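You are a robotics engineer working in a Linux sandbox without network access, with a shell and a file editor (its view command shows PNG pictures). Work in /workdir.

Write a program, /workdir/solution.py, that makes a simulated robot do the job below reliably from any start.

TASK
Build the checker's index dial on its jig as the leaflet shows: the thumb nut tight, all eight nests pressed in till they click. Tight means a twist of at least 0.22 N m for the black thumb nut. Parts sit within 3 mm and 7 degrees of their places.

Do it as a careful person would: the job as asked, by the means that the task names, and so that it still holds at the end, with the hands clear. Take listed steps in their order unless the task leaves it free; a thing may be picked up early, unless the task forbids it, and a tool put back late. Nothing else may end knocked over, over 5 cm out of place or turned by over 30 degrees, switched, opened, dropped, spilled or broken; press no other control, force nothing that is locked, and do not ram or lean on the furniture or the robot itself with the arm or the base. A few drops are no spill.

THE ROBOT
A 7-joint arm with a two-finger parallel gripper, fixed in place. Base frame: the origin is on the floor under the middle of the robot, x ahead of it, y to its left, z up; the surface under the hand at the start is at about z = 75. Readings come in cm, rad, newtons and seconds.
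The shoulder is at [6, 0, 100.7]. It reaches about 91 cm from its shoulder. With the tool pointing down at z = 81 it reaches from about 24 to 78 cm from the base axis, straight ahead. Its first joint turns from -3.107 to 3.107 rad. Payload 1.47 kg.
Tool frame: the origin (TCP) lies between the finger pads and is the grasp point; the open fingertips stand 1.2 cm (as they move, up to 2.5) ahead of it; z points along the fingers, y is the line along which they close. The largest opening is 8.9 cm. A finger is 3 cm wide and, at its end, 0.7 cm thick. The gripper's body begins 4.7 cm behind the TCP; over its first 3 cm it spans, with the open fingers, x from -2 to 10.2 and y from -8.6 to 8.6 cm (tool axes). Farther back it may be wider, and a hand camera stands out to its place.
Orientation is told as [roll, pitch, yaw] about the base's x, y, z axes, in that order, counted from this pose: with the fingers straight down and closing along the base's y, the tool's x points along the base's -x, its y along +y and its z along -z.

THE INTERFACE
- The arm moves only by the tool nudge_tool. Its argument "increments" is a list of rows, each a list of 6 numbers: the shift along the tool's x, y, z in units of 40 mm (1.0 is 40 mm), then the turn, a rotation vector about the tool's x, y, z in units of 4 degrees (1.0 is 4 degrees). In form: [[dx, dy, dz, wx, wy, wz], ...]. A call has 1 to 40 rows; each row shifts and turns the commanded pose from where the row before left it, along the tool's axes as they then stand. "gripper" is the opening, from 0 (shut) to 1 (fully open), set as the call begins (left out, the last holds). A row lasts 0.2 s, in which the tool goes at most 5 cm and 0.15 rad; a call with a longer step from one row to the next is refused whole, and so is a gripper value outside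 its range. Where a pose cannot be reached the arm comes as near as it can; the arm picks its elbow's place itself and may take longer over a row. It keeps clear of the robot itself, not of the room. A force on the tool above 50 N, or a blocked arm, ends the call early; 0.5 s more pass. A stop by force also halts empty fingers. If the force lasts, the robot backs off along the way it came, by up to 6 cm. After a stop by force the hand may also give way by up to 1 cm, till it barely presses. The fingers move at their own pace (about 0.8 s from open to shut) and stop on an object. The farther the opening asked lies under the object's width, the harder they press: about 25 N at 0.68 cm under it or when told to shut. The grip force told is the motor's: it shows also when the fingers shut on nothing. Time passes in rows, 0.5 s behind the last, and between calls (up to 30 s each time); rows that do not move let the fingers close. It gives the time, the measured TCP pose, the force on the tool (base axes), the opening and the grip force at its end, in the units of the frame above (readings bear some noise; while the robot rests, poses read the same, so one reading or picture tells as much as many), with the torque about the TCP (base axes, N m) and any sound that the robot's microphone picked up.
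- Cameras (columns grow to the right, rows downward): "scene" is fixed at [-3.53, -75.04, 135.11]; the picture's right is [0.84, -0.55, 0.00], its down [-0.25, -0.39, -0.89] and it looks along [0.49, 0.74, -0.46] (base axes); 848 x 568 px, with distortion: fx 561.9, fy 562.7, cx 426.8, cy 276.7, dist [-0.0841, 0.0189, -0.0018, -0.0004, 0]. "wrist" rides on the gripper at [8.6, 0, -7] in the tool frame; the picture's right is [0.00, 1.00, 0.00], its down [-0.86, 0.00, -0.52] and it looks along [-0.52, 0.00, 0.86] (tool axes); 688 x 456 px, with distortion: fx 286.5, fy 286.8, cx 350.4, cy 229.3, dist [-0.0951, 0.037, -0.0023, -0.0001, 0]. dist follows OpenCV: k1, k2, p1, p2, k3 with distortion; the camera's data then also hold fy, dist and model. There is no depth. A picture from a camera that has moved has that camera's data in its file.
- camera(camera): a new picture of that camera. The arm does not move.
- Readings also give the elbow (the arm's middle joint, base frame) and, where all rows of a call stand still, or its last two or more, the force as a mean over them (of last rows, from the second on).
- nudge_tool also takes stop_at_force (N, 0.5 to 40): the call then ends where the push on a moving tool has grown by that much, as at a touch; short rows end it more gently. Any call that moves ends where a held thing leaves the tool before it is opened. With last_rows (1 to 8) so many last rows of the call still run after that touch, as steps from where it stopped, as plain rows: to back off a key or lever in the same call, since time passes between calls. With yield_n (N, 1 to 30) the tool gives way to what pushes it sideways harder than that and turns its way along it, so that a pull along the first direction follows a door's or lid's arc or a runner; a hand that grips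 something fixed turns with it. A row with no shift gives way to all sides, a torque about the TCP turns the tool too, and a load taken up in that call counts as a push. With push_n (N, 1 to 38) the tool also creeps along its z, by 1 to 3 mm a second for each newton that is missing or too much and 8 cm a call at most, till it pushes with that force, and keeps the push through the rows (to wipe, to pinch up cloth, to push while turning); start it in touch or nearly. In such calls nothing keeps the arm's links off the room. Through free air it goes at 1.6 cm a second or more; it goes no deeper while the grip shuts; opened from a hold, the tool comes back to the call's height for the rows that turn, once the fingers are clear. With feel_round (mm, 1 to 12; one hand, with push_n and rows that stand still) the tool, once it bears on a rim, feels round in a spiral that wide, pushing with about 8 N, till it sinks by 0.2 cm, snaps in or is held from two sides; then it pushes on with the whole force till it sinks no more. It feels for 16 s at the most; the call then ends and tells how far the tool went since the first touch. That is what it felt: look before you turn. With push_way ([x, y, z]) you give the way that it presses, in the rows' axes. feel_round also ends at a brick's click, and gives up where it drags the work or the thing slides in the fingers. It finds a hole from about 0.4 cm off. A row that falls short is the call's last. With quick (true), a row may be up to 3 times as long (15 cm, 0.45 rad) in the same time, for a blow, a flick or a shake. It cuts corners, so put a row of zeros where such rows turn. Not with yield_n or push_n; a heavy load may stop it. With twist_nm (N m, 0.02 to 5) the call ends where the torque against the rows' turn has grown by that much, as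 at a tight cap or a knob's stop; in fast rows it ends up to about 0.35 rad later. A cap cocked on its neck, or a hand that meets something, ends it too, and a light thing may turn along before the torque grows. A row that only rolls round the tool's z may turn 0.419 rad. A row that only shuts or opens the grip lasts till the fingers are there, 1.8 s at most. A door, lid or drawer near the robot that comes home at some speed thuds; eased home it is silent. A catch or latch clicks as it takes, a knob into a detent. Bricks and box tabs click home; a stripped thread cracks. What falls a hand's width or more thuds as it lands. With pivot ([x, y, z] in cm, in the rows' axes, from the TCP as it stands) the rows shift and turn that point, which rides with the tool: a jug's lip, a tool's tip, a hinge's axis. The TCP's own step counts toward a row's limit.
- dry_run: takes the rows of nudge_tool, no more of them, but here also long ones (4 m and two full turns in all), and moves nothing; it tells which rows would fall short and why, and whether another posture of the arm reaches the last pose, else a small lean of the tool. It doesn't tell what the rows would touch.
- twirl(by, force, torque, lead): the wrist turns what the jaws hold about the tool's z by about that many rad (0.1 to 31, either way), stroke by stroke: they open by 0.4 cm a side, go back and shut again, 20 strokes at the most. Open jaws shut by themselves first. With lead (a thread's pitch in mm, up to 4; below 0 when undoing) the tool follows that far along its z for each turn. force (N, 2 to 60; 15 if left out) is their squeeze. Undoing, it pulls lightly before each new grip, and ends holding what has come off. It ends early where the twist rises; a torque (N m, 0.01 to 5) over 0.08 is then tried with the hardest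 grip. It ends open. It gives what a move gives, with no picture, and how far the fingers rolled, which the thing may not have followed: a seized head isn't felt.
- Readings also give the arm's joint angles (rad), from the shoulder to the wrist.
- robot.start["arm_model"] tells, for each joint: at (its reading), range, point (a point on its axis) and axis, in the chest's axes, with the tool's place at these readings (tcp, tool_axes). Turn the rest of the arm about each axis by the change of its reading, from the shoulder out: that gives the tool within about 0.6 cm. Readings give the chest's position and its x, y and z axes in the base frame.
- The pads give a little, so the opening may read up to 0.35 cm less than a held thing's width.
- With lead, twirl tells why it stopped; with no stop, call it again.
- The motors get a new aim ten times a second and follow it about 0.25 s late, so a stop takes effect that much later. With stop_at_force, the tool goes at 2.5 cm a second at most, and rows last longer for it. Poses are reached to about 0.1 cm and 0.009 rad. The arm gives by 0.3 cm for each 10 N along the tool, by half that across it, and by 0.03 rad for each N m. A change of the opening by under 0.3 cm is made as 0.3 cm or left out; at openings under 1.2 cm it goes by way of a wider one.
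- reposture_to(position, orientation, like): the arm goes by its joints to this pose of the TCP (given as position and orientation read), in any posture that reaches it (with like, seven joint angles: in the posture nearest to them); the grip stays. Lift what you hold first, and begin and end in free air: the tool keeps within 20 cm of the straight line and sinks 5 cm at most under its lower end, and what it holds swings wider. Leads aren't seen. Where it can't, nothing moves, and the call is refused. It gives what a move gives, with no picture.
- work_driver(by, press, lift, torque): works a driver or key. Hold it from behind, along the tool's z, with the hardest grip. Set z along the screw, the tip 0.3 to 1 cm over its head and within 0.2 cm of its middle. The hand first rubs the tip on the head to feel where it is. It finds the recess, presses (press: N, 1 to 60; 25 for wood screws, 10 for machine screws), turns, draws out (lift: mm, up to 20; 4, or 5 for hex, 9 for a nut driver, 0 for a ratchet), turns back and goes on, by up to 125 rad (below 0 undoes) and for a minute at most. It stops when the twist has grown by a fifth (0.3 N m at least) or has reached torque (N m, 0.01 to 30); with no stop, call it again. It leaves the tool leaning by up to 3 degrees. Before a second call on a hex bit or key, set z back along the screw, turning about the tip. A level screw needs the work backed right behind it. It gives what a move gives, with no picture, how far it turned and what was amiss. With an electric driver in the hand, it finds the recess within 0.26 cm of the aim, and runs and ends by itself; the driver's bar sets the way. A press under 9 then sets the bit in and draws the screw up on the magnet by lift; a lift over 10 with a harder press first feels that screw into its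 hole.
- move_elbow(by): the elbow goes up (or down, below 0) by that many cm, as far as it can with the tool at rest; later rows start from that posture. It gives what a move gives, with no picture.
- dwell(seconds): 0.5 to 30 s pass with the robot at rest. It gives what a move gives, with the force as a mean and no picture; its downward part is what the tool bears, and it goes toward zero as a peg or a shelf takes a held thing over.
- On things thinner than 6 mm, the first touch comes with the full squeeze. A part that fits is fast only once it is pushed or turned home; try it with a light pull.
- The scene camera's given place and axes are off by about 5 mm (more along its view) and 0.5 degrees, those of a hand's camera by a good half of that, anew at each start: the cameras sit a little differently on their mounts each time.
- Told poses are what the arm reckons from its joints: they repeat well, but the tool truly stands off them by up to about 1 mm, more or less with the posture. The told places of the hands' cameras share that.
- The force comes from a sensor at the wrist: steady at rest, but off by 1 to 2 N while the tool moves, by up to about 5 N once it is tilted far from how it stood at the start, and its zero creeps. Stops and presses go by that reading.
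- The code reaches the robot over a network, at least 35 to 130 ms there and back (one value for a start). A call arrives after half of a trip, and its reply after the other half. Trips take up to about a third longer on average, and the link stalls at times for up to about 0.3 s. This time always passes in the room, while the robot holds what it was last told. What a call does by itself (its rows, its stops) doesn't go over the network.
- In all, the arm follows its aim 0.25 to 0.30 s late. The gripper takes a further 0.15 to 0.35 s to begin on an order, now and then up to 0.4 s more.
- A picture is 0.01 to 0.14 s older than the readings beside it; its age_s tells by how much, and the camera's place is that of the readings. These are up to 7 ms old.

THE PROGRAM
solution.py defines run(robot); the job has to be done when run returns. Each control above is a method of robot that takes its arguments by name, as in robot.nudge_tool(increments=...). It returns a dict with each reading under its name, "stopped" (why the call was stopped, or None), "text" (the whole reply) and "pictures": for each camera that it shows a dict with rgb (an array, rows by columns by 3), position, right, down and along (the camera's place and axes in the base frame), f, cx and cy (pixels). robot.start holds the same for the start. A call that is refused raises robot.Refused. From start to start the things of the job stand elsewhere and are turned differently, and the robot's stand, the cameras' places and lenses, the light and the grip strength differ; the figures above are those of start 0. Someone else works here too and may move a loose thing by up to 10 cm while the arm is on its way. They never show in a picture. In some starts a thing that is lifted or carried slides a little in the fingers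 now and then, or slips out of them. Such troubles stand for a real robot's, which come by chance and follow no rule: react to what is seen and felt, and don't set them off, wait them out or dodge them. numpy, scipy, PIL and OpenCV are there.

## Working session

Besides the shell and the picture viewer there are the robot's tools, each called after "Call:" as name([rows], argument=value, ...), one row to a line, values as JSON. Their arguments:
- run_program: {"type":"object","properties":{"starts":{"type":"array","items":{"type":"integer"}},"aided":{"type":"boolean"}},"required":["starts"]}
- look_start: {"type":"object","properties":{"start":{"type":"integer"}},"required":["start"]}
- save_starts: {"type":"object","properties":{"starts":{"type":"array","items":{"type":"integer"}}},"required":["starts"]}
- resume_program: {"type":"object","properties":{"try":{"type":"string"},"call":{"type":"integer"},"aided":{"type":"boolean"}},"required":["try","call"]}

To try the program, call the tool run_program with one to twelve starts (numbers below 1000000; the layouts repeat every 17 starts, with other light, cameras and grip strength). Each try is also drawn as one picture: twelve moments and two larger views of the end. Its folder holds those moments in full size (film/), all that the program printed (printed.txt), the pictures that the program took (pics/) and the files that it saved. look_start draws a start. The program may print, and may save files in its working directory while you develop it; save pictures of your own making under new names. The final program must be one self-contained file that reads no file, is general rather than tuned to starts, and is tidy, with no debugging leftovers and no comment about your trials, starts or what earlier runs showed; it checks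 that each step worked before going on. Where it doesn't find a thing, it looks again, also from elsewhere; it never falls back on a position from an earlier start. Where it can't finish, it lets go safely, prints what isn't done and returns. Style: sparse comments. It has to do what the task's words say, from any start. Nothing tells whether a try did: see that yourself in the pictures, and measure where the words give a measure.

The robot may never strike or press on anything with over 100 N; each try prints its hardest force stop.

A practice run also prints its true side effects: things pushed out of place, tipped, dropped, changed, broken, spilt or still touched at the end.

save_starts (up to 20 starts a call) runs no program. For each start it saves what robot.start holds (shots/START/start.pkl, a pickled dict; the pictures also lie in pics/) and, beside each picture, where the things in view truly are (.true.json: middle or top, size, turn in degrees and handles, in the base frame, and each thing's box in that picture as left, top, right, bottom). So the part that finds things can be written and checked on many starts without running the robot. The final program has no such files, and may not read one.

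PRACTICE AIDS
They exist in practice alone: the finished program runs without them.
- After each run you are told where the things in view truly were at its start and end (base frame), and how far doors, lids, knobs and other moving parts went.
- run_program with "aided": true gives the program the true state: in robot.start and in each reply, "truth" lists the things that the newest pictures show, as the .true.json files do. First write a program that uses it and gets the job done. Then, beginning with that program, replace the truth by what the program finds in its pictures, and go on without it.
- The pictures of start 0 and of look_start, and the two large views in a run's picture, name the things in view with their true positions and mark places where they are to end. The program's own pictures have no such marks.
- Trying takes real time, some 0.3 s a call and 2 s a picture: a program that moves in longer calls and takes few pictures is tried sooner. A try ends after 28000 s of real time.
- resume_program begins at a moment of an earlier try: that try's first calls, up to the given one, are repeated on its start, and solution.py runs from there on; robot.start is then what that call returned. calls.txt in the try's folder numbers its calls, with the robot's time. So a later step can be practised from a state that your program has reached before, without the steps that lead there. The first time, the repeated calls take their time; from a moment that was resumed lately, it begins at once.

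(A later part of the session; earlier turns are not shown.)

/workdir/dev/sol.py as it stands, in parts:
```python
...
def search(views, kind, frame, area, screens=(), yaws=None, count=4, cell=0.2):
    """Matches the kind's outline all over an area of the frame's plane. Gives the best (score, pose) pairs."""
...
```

Call:
run_program(starts=[43,44,45,46,47,48,49,50])

```text
start 43: the program ran to its end; ended at 1158 s after 622 calls; force stops 0; side effects: none; picture: runs/035_start43/film.png
truly, at the start (base frame, cm): bronze thrust ring middle [52.9, -3.5, 75.5], turned -93.0 degrees; dial hub middle [29.3, 34.9, 76.2], turned -23.0 degrees; index dial middle [37.8, 17.0, 76.1], turned -79.0 degrees; steel clamp ring middle [45.2, 33.5, 75.5], turned 3.0 degrees; steel dowel middle [52.4, -21.0, 77.4], turned -85.0 degrees; steel dowel middle [52.7, -25.4, 77.4], turned -85.0 degrees; yellow reject gate middle [51.7, -40.3, 76.0], turned 29.0 degrees; red nest middle [33.4, -24.8, 76.3], turned -86.0 degrees; red nest middle [33.8, -30.0, 76.3], turned -86.0 degrees; red nest middle [34.2, -35.2, 76.3], turned -86.0 degrees; red nest middle [34.6, -40.4, 76.3], turned -86.0 degrees; red nest middle [38.8, -24.4, 76.3], turned -86.0 degrees; red nest middle [39.2, -29.6, 76.3], turned -86.0 degrees; red nest middle [39.6, -34.8, 76.3], turned -86.0 degrees; red nest middle [40.0, -40.0, 76.3], turned -86.0 degrees; black thumb nut middle [52.8, 15.0, 76.1], turned 75.0 degrees
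truly, at the end (base frame, cm): bronze thrust ring middle [44.8, -1.0, 77.5], turned -60.0 degrees; index dial middle [44.8, -1.0, 81.5], turned -89.0 degrees; steel clamp ring middle [44.8, -1.0, 83.1], turned 3.0 degrees; yellow reject gate middle [43.7, -9.2, 83.7], turned -90.0 degrees; red nest middle [50.7, -3.4, 81.4], turned -33.0 degrees; red nest middle [47.2, 4.9, 81.4], turned -39.0 degrees; red nest middle [38.8, 1.4, 81.4], turned -70.0 degrees; red nest middle [42.4, -6.9, 81.4], turned -85.0 degrees; red nest middle [47.3, -6.9, 81.4], turned -67.0 degrees; red nest middle [50.7, 1.5, 81.4], turned -84.0 degrees; red nest middle [42.3, 4.9, 81.4], turned -114.0 degrees; red nest middle [38.9, -3.5, 81.4], turned 5.0 degrees; black thumb nut middle [44.8, -1.0, 84.7], turned -35.0 degrees; dowel holder middle [52.5, -23.2, 75.9], turned -85.0 degrees; nest tray middle [36.7, -32.4, 75.7], turned -86.0 degrees; leaflet middle [67.3, 3.3, 88.3], turned -89.0 degrees
nest 2 clicked in: the fingers met something
The index dial is built.

start 44: the program ran to its end; ended at 1028 s after 539 calls; force stops 0; side effects: none; picture: runs/035_start44/film.png
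truly, at the start (base frame, cm): bronze thrust ring middle [35.8, -18.8, 75.5], turned -144.0 degrees; dial hub middle [52.6, 17.5, 76.2], turned -90.0 degrees; index dial middle [35.4, 8.9, 76.1], turned 31.0 degrees; steel clamp ring middle [47.9, 28.2, 75.5], turned -11.0 degrees; steel dowel middle [52.9, -32.5, 77.4], turned -84.0 degrees; steel dowel middle [53.4, -36.9, 77.4], turned -84.0 degrees; yellow reject gate middle [57.3, -24.1, 76.0], turned 26.0 degrees; red nest middle [37.5, -35.4, 76.3], turned -91.0 degrees; red nest middle [37.4, -40.6, 76.3], turned -91.0 degrees; red nest middle [37.3, -45.8, 76.3], turned -91.0 degrees; red nest middle [37.1, -51.0, 76.3], turned -91.0 degrees; red nest middle [42.9, -35.5, 76.3], turned -91.0 degrees; red nest middle [42.8, -40.7, 76.3], turned -91.0 degrees; red nest middle [42.7, -45.9, 76.3], turned -91.0 degrees; red nest middle [42.5, -51.1, 76.3], turned -91.0 degrees; black thumb nut middle [32.6, 27.2, 76.1], turned 160.0 degrees
truly, at the end (base frame, cm): bronze thrust ring middle [44.9, -11.0, 77.5], turned -146.0 degrees; dial hub middle [44.8, -11.0, 79.2], turned -91.0 degrees; index dial middle [44.9, -11.0, 81.5], turned 89.0 degrees; steel clamp ring middle [44.8, -10.9, 83.1], turned -12.0 degrees; yellow reject gate middle [43.7, -19.2, 83.7], turned -90.0 degrees; red nest middle [50.7, -13.5, 81.4], turned -47.0 degrees; red nest middle [47.4, -5.1, 81.4], turned -46.0 degrees; red nest middle [39.0, -8.4, 81.4], turned -137.0 degrees; red nest middle [42.3, -16.8, 81.4], turned -93.0 degrees; red nest middle [47.2, -16.9, 81.4], turned -79.0 degrees; red nest middle [50.8, -8.6, 81.4], turned -92.0 degrees; red nest middle [42.5, -5.0, 81.4], turned -121.0 degrees; red nest middle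 [38.9, -13.3, 81.4], turned -122.0 degrees; black thumb nut middle [44.8, -11.0, 84.7], turned 110.0 degrees; dowel holder middle [53.1, -34.7, 75.9], turned -84.0 degrees; nest tray middle [40.0, -43.2, 75.7], turned -91.0 degrees
The index dial is built.

start 45: the program ran to its end; ended at 943 s after 497 calls; force stops 0; side effects: none; picture: runs/035_start45/film.png
truly, at the start (base frame, cm): bronze thrust ring middle [43.2, 47.6, 75.5], turned -147.0 degrees; dial hub middle [38.2, 56.1, 76.2], turned 145.0 degrees; index dial middle [23.3, 48.3, 76.1], turned 55.0 degrees; steel clamp ring middle [23.2, 69.4, 75.5], turned -62.0 degrees; steel dowel middle [68.6, 26.0, 77.4], turned -34.0 degrees; steel dowel middle [72.3, 23.6, 77.4], turned -34.0 degrees; yellow reject gate middle [70.1, 41.0, 76.0], turned -172.0 degrees; red nest middle [54.8, 18.0, 76.3], turned -61.0 degrees; red nest middle [57.3, 13.5, 76.3], turned -61.0 degrees; red nest middle [59.9, 9.0, 76.3], turned -61.0 degrees; red nest middle [62.5, 4.4, 76.3], turned -61.0 degrees; red nest middle [59.5, 20.7, 76.3], turned -61.0 degrees; red nest middle [62.0, 16.1, 76.3], turned -61.0 degrees; red nest middle [64.6, 11.6, 76.3], turned -61.0 degrees; red nest middle [67.2, 7.1, 76.3], turned -61.0 degrees; black thumb nut middle [8.8, 57.7, 76.1], turned -82.0 degrees
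truly, at the end (base frame, cm): bronze thrust ring middle [46.6, 38.0, 77.5], turned -146.0 degrees; index dial middle [46.6, 38.0, 81.5], turned 134.0 degrees; steel clamp ring middle [46.5, 38.1, 83.1], turned -61.0 degrees; yellow reject gate middle [51.6, 31.5, 83.7], turned -45.0 degrees; red nest middle [52.4, 35.5, 81.4], turned -32.0 degrees; red nest middle [49.1, 43.9, 81.4], turned -53.0 degrees; red nest middle [40.7, 40.5, 81.4], turned -76.0 degrees; red nest middle [48.9, 32.1, 81.4], turned -45.0 degrees; red nest middle [52.5, 40.4, 81.4], turned -1.0 degrees; red nest middle [44.2, 44.0, 81.4], turned -1.0 degrees; red nest middle [40.6, 35.6, 81.4], turned -91.0 degrees; red nest middle [44.0, 32.1, 81.4], turned -76.0 degrees; black thumb nut middle [46.5, 38.0, 84.7], turned -110.0 degrees; nest tray middle [61.0, 12.6, 75.7], turned -61.0 degrees
The index dial is built.

start 46: the program ran to its end; ended at 1051 s after 526 calls; force stops 0; side effects: none; picture: runs/035_start46/film.png
truly, at the start (base frame, cm): bronze thrust ring middle [20.9, 37.0, 75.5], turned -31.0 degrees; dial hub middle [27.3, 57.3, 76.2], turned -75.0 degrees; index dial middle [11.7, 51.9, 76.1], turned -41.0 degrees; steel clamp ring middle [-1.2, 60.3, 75.5], turned 100.0 degrees; steel dowel middle [55.3, 33.3, 77.4], turned -43.0 degrees; steel dowel middle [58.5, 30.3, 77.4], turned -43.0 degrees; yellow reject gate middle [75.7, 23.0, 76.0], turned -63.0 degrees; red nest middle [45.9, 20.4, 76.3], turned -44.0 degrees; red nest middle [49.6, 16.7, 76.3], turned -44.0 degrees; red nest middle [53.3, 13.1, 76.3], turned -44.0 degrees; red nest middle [57.0, 9.5, 76.3], turned -44.0 degrees; red nest middle [49.6, 24.2, 76.3], turned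 -44.0 degrees; red nest middle [53.3, 20.6, 76.3], turned -44.0 degrees; red nest middle [57.1, 17.0, 76.3], turned -44.0 degrees; red nest middle [60.8, 13.3, 76.3], turned -44.0 degrees; black thumb nut middle [8.8, 67.4, 76.1], turned 45.0 degrees
truly, at the end (base frame, cm): bronze thrust ring middle [35.9, 41.6, 77.5], turned -31.0 degrees; dial hub middle [35.9, 41.6, 79.2], turned -44.0 degrees; index dial middle [36.0, 41.6, 81.5], turned -45.0 degrees; steel clamp ring middle [35.9, 41.6, 83.1], turned 100.0 degrees; yellow reject gate middle [41.0, 35.0, 83.7], turned -45.0 degrees; red nest middle [41.9, 44.0, 81.4], turned 1.0 degrees; red nest middle [30.0, 39.1, 81.4], turned -28.0 degrees; red nest middle [38.4, 35.7, 81.4], turned -44.0 degrees; red nest middle [38.4, 47.5, 81.4], turned -43.0 degrees; red nest middle [30.0, 44.0, 81.4], turned -74.0 degrees; red nest middle [33.5, 35.7, 81.4], turned -75.0 degrees; black thumb nut middle [35.9, 41.6, 84.7], turned 15.0 degrees; nest tray middle [53.3, 16.9, 75.7], turned -44.0 degrees; dowel holder middle [56.9, 31.8, 75.9], turned -43.0 degrees
The index dial is built.

start 47: the program ran to its end; ended at 1412 s after 765 calls; force stops 0; side effects: none; picture: runs/035_start47/film.png
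truly, at the start (base frame, cm): bronze thrust ring middle [28.7, 58.7, 75.5], turned 146.0 degrees; dial hub middle [19.2, 67.4, 76.2], turned -39.0 degrees; index dial middle [14.6, 50.9, 76.1], turned -32.0 degrees; steel clamp ring middle [13.1, 71.6, 75.5], turned -38.0 degrees; steel dowel middle [52.6, 32.1, 77.4], turned -75.0 degrees; steel dowel middle [53.8, 27.9, 77.4], turned -75.0 degrees; yellow reject gate middle [73.6, 19.5, 76.0], turned -124.0 degrees; red nest middle [43.6, 13.5, 76.3], turned -43.0 degrees; red nest middle [47.4, 10.0, 76.3], turned -43.0 degrees; red nest middle [51.2, 6.4, 76.3], turned -43.0 degrees; red nest middle [55.0, 2.9, 76.3], turned -43.0 degrees; red nest middle [47.3, 17.5, 76.3], turned -43.0 degrees; red nest middle [51.1, 13.9, 76.3], turned -43.0 degrees; red nest middle [54.9, 10.4, 76.3], turned -43.0 degrees; red nest middle [58.7, 6.8, 76.3], turned -43.0 degrees; black thumb nut middle [4.9, 65.1, 76.1], turned 20.0 degrees
truly, at the end (base frame, cm): index dial middle [36.0, 41.6, 81.5], turned -45.0 degrees; steel clamp ring middle [36.0, 41.6, 83.1], turned -38.0 degrees; yellow reject gate middle [41.0, 35.0, 83.7], turned -45.0 degrees; red nest middle [41.9, 44.0, 81.4], turned 2.0 degrees; red nest middle [33.5, 47.5, 81.4], turned 6.0 degrees; red nest middle [30.0, 39.2, 81.4], turned -26.0 degrees; red nest middle [38.4, 35.7, 81.4], turned -42.0 degrees; red nest middle [41.9, 39.1, 81.4], turned -23.0 degrees; red nest middle [38.4, 47.5, 81.4], turned 47.0 degrees; red nest middle [30.1, 44.1, 81.4], turned -73.0 degrees; red nest middle [33.5, 35.7, 81.4], turned -69.0 degrees; black thumb nut middle [35.9, 41.6, 84.7], turned -12.0 degrees; nest tray middle [51.2, 10.2, 75.7], turned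 -43.0 degrees; dowel holder middle [53.1, 29.9, 75.9], turned -75.0 degrees
dowel 1 in the hub: the part could not be lifted
nest 3 clicked in: the fingers did not close on the part
The index dial is built.

start 48: the program ran to its end; ended at 1178 s after 627 calls; force stops 0; side effects: none; picture: runs/035_start48/film.png
truly, at the start (base frame, cm): bronze thrust ring middle [50.8, 34.2, 75.5], turned 17.0 degrees; dial hub middle [32.5, 9.5, 76.2], turned 10.0 degrees; index dial middle [34.0, 31.7, 76.1], turned -89.0 degrees; steel clamp ring middle [48.1, 43.5, 75.5], turned 20.0 degrees; steel dowel middle [52.2, -20.9, 77.4], turned -74.0 degrees; steel dowel middle [53.4, -25.1, 77.4], turned -74.0 degrees; yellow reject gate middle [51.3, -36.2, 76.0], turned 13.0 degrees; red nest middle [31.8, -19.2, 76.3], turned -86.0 degrees; red nest middle [32.2, -24.4, 76.3], turned -86.0 degrees; red nest middle [32.6, -29.5, 76.3], turned -86.0 degrees; red nest middle [33.0, -34.7, 76.3], turned -86.0 degrees; red nest middle [37.1, -18.8, 76.3], turned -86.0 degrees; red nest middle [37.5, -24.0, 76.3], turned -86.0 degrees; red nest middle [37.9, -29.1, 76.3], turned -86.0 degrees; red nest middle [38.3, -34.3, 76.3], turned -86.0 degrees; black thumb nut middle [31.0, 45.2, 76.1], turned -49.0 degrees
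truly, at the end (base frame, cm): index dial middle [44.9, 4.0, 81.5], turned -90.0 degrees; steel clamp ring middle [44.9, 4.0, 83.1], turned 15.0 degrees; yellow reject gate middle [43.7, -4.2, 83.7], turned -90.0 degrees; red nest middle [50.8, 1.6, 81.4], turned -38.0 degrees; red nest middle [47.3, 9.9, 81.4], turned -38.0 degrees; red nest middle [38.9, 6.5, 81.4], turned -69.0 degrees; red nest middle [42.4, -1.9, 81.4], turned -85.0 degrees; red nest middle [47.3, -1.9, 81.4], turned -68.0 degrees; red nest middle [50.8, 6.5, 81.4], turned -85.0 degrees; red nest middle [42.4, 9.9, 81.4], turned -110.0 degrees; red nest middle [39.0, 1.6, 81.4], turned -115.0 degrees; black thumb nut middle [44.8, 4.0, 84.7], turned -91.0 degrees; nest tray middle [35.0, -26.7, 75.7], turned -86.0 degrees; dowel holder middle [52.8, -23.0, 75.9], turned -74.0 degrees; leaflet middle [66.4, 15.4, 88.3], turned -92.0 degrees
dial on the dowels: the part could not be lifted
The index dial is built.

start 49: the program ran to its end; ended at 1174 s after 586 calls; force stops 0; side effects: none; picture: runs/035_start49/film.png
truly, at the start (base frame, cm): bronze thrust ring middle [33.9, 52.7, 75.5], turned -25.0 degrees; dial hub middle [32.3, 63.8, 76.2], turned -133.0 degrees; index dial middle [17.4, 56.8, 76.1], turned -49.0 degrees; steel clamp ring middle [19.4, 81.2, 75.5], turned 84.0 degrees; steel dowel middle [59.9, 29.8, 77.4], turned -45.0 degrees; steel dowel middle [63.0, 26.7, 77.4], turned -45.0 degrees; yellow reject gate middle [76.9, 25.2, 76.0], turned -157.0 degrees; red nest middle [49.5, 19.7, 76.3], turned -50.0 degrees; red nest middle [52.9, 15.7, 76.3], turned -50.0 degrees; red nest middle [56.2, 11.7, 76.3], turned -50.0 degrees;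 red nest middle [59.5, 7.7, 76.3], turned -50.0 degrees; red nest middle [53.7, 23.2, 76.3], turned -50.0 degrees; red nest middle [57.0, 19.2, 76.3], turned -50.0 degrees; red nest middle [60.3, 15.2, 76.3], turned -50.0 degrees; red nest middle [63.7, 11.2, 76.3], turned -50.0 degrees; black thumb nut middle [10.2, 71.8, 76.1], turned -111.0 degrees
truly, at the end (base frame, cm): index dial middle [39.5, 45.1, 81.5], turned -46.0 degrees; steel clamp ring middle [39.5, 45.2, 83.1], turned 61.0 degrees; yellow reject gate middle [44.5, 38.6, 83.7], turned -45.0 degrees; red nest middle [45.4, 47.4, 81.4], turned -7.0 degrees; red nest middle [37.1, 51.0, 81.4], turned -7.0 degrees; red nest middle [33.5, 42.7, 81.4], turned -98.0 degrees; red nest middle [41.8, 39.1, 81.4], turned -53.0 degrees; red nest middle [45.3, 42.5, 81.4], turned -36.0 degrees; red nest middle [42.0, 50.9, 81.4], turned -51.0 degrees; red nest middle [33.6, 47.6, 81.4], turned -82.0 degrees; red nest middle [36.9, 39.2, 81.4], turned 38.0 degrees; black thumb nut middle [39.5, 45.1, 84.7], turned -150.0 degrees; nest tray middle [56.6, 15.5, 75.7], turned -50.0 degrees
The index dial is built.

start 50: the program ran to its end; ended at 961 s after 489 calls; force stops 0; side effects: none; picture: runs/035_start50/film.png
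truly, at the start (base frame, cm): bronze thrust ring middle [32.7, -6.9, 75.5], turned -46.0 degrees; dial hub middle [43.4, -1.6, 76.2], turned -156.0 degrees; index dial middle [37.3, 12.0, 76.1], turned -90.0 degrees; steel clamp ring middle [50.7, 8.8, 75.5], turned -26.0 degrees; steel dowel middle [59.6, -22.7, 77.4], turned -88.0 degrees; steel dowel middle [59.8, -27.1, 77.4], turned -88.0 degrees; yellow reject gate middle [52.7, -51.5, 76.0], turned -11.0 degrees; red nest middle [35.8, -31.4, 76.3], turned -99.0 degrees; red nest middle [34.9, -36.5, 76.3], turned -99.0 degrees; red nest middle [34.1, -41.7, 76.3], turned -99.0 degrees; red nest middle [33.3, -46.8, 76.3], turned -99.0 degrees; red nest middle [41.1, -32.3, 76.3], turned -99.0 degrees; red nest middle [40.3, -37.4, 76.3], turned -99.0 degrees; red nest middle [39.4, -42.5, 76.3], turned -99.0 degrees; red nest middle [38.6, -47.7, 76.3], turned -99.0 degrees; black thumb nut middle [31.9, 29.1, 76.1], turned -84.0 degrees
truly, at the end (base frame, cm): bronze thrust ring middle [44.8, -10.9, 77.5], turned -43.0 degrees; index dial middle [44.9, -11.0, 81.5], turned -90.0 degrees; steel clamp ring middle [44.9, -11.0, 83.1], turned -20.0 degrees; yellow reject gate middle [43.8, -19.2, 83.7], turned -90.0 degrees; red nest middle [50.8, -13.4, 81.4], turned -39.0 degrees; red nest middle [47.3, -5.1, 81.4], turned -39.0 degrees; red nest middle [39.0, -8.5, 81.4], turned -129.0 degrees; red nest middle [42.4, -16.9, 81.4], turned -84.0 degrees; red nest middle [47.3, -16.9, 81.4], turned -68.0 degrees; red nest middle [50.8, -8.5, 81.4], turned -83.0 degrees; red nest middle [42.4, -5.0, 81.4], turned -114.0 degrees; red nest middle [38.9, -13.4, 81.4], turned -114.0 degrees; black thumb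 nut middle [44.8, -11.0, 84.7], turned -133.0 degrees; nest tray middle [37.2, -39.5, 75.7], turned -99.0 degrees; dowel holder middle [59.7, -24.9, 75.9], turned -88.0 degrees
The index dial is built.
```

View /workdir/runs/035_start46/film.png

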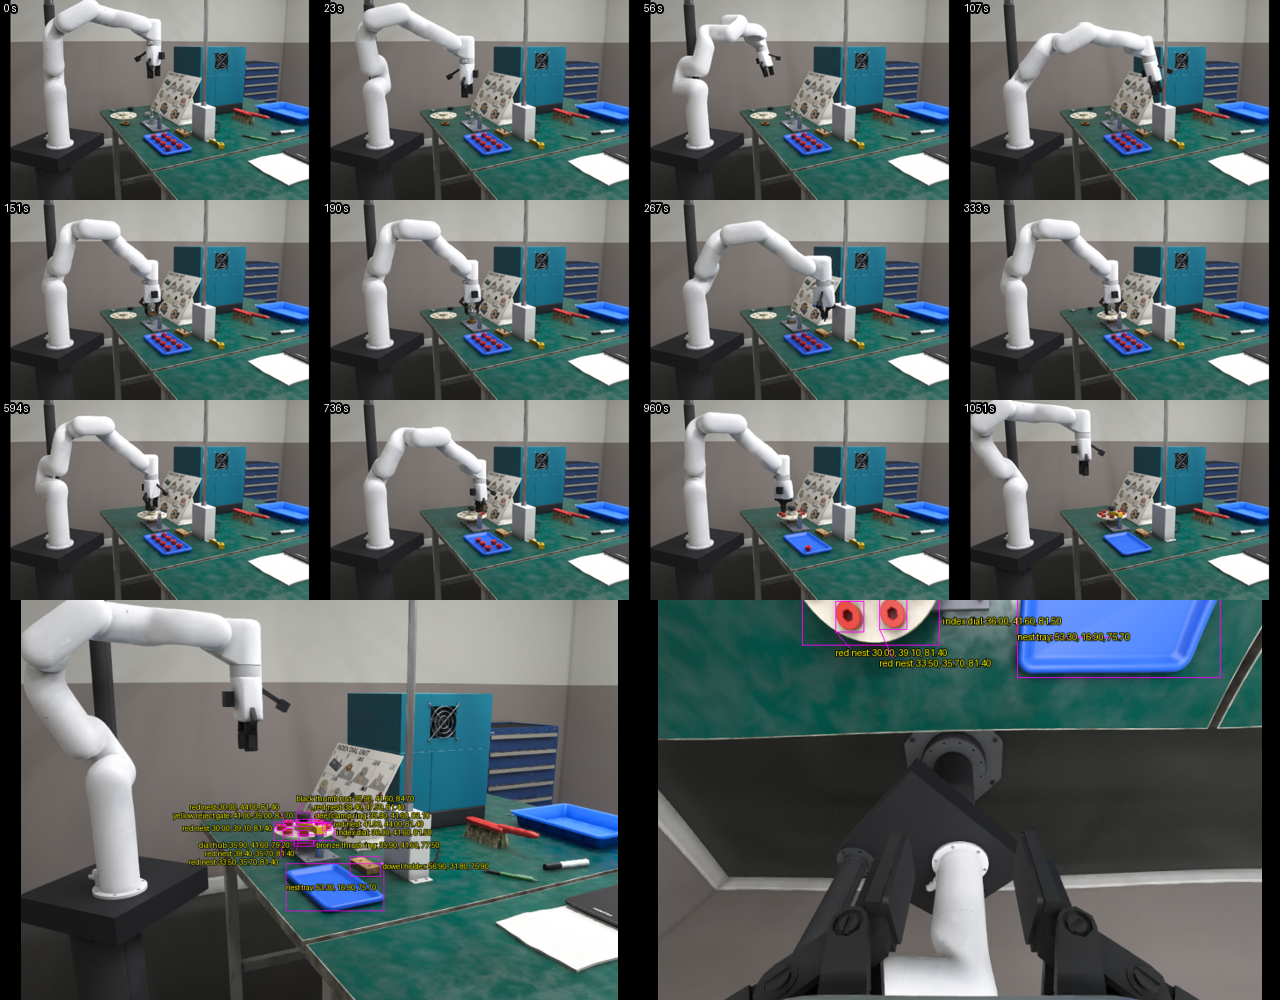

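```bash
cd /workdir; ls runs/035_start46 runs/035_start46/film; ls runs/035_start46/pics | tail -6; tail -5 runs/035_start46/calls.txt | cut -c1-200
```

```text
runs/035_start46:
calls.txt
film
film.png
pics
printed.txt
solution.py

runs/035_start46/film:
00_0s.png
01_23s.png
02_56s.png
03_107s.png
04_151s.png
05_190s.png
06_267s.png
07_333s.png
08_594s.png
09_736s.png
10_960s.png
11_1051s.png
561_wrist.json
561_wrist.png
567_wrist.json
567_wrist.png
573_wrist.json
573_wrist.png
522 1047.1 s nudge_tool
523 1047.2 s camera
524 1048.4 s nudge_tool
525 1049.7 s nudge_tool
526 1050.9 s nudge_tool
```

```bash
cd /workdir; cat > dev/ends.py <<'E'
import sys,glob,json,cv2,numpy as np,re
ims=[]
for d in sorted(glob.glob(f'/workdir/runs/{sys.argv[1]}_*')):
    f=sorted(glob.glob(d+'/pics/*_wrist.png'),key=lambda p:int(re.search(r'(\d+)_wrist',p)[1]))[-1]
    im=cv2.resize(cv2.imread(f),None,fx=.68,fy=.68,interpolation=cv2.INTER_AREA); cv2.putText(im,d.split('start')[-1],(5,25),0,.9,(0,255,255),2); ims.append(im)
while len(ims)%4: ims.append(0*ims[0])
cv2.imwrite('/workdir/dev/o.png',np.vstack([np.hstack(ims[k:k+4]) for k in range(0,len(ims),4)]))
E
python dev/ends.py 035
```

```text
(no output)
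```

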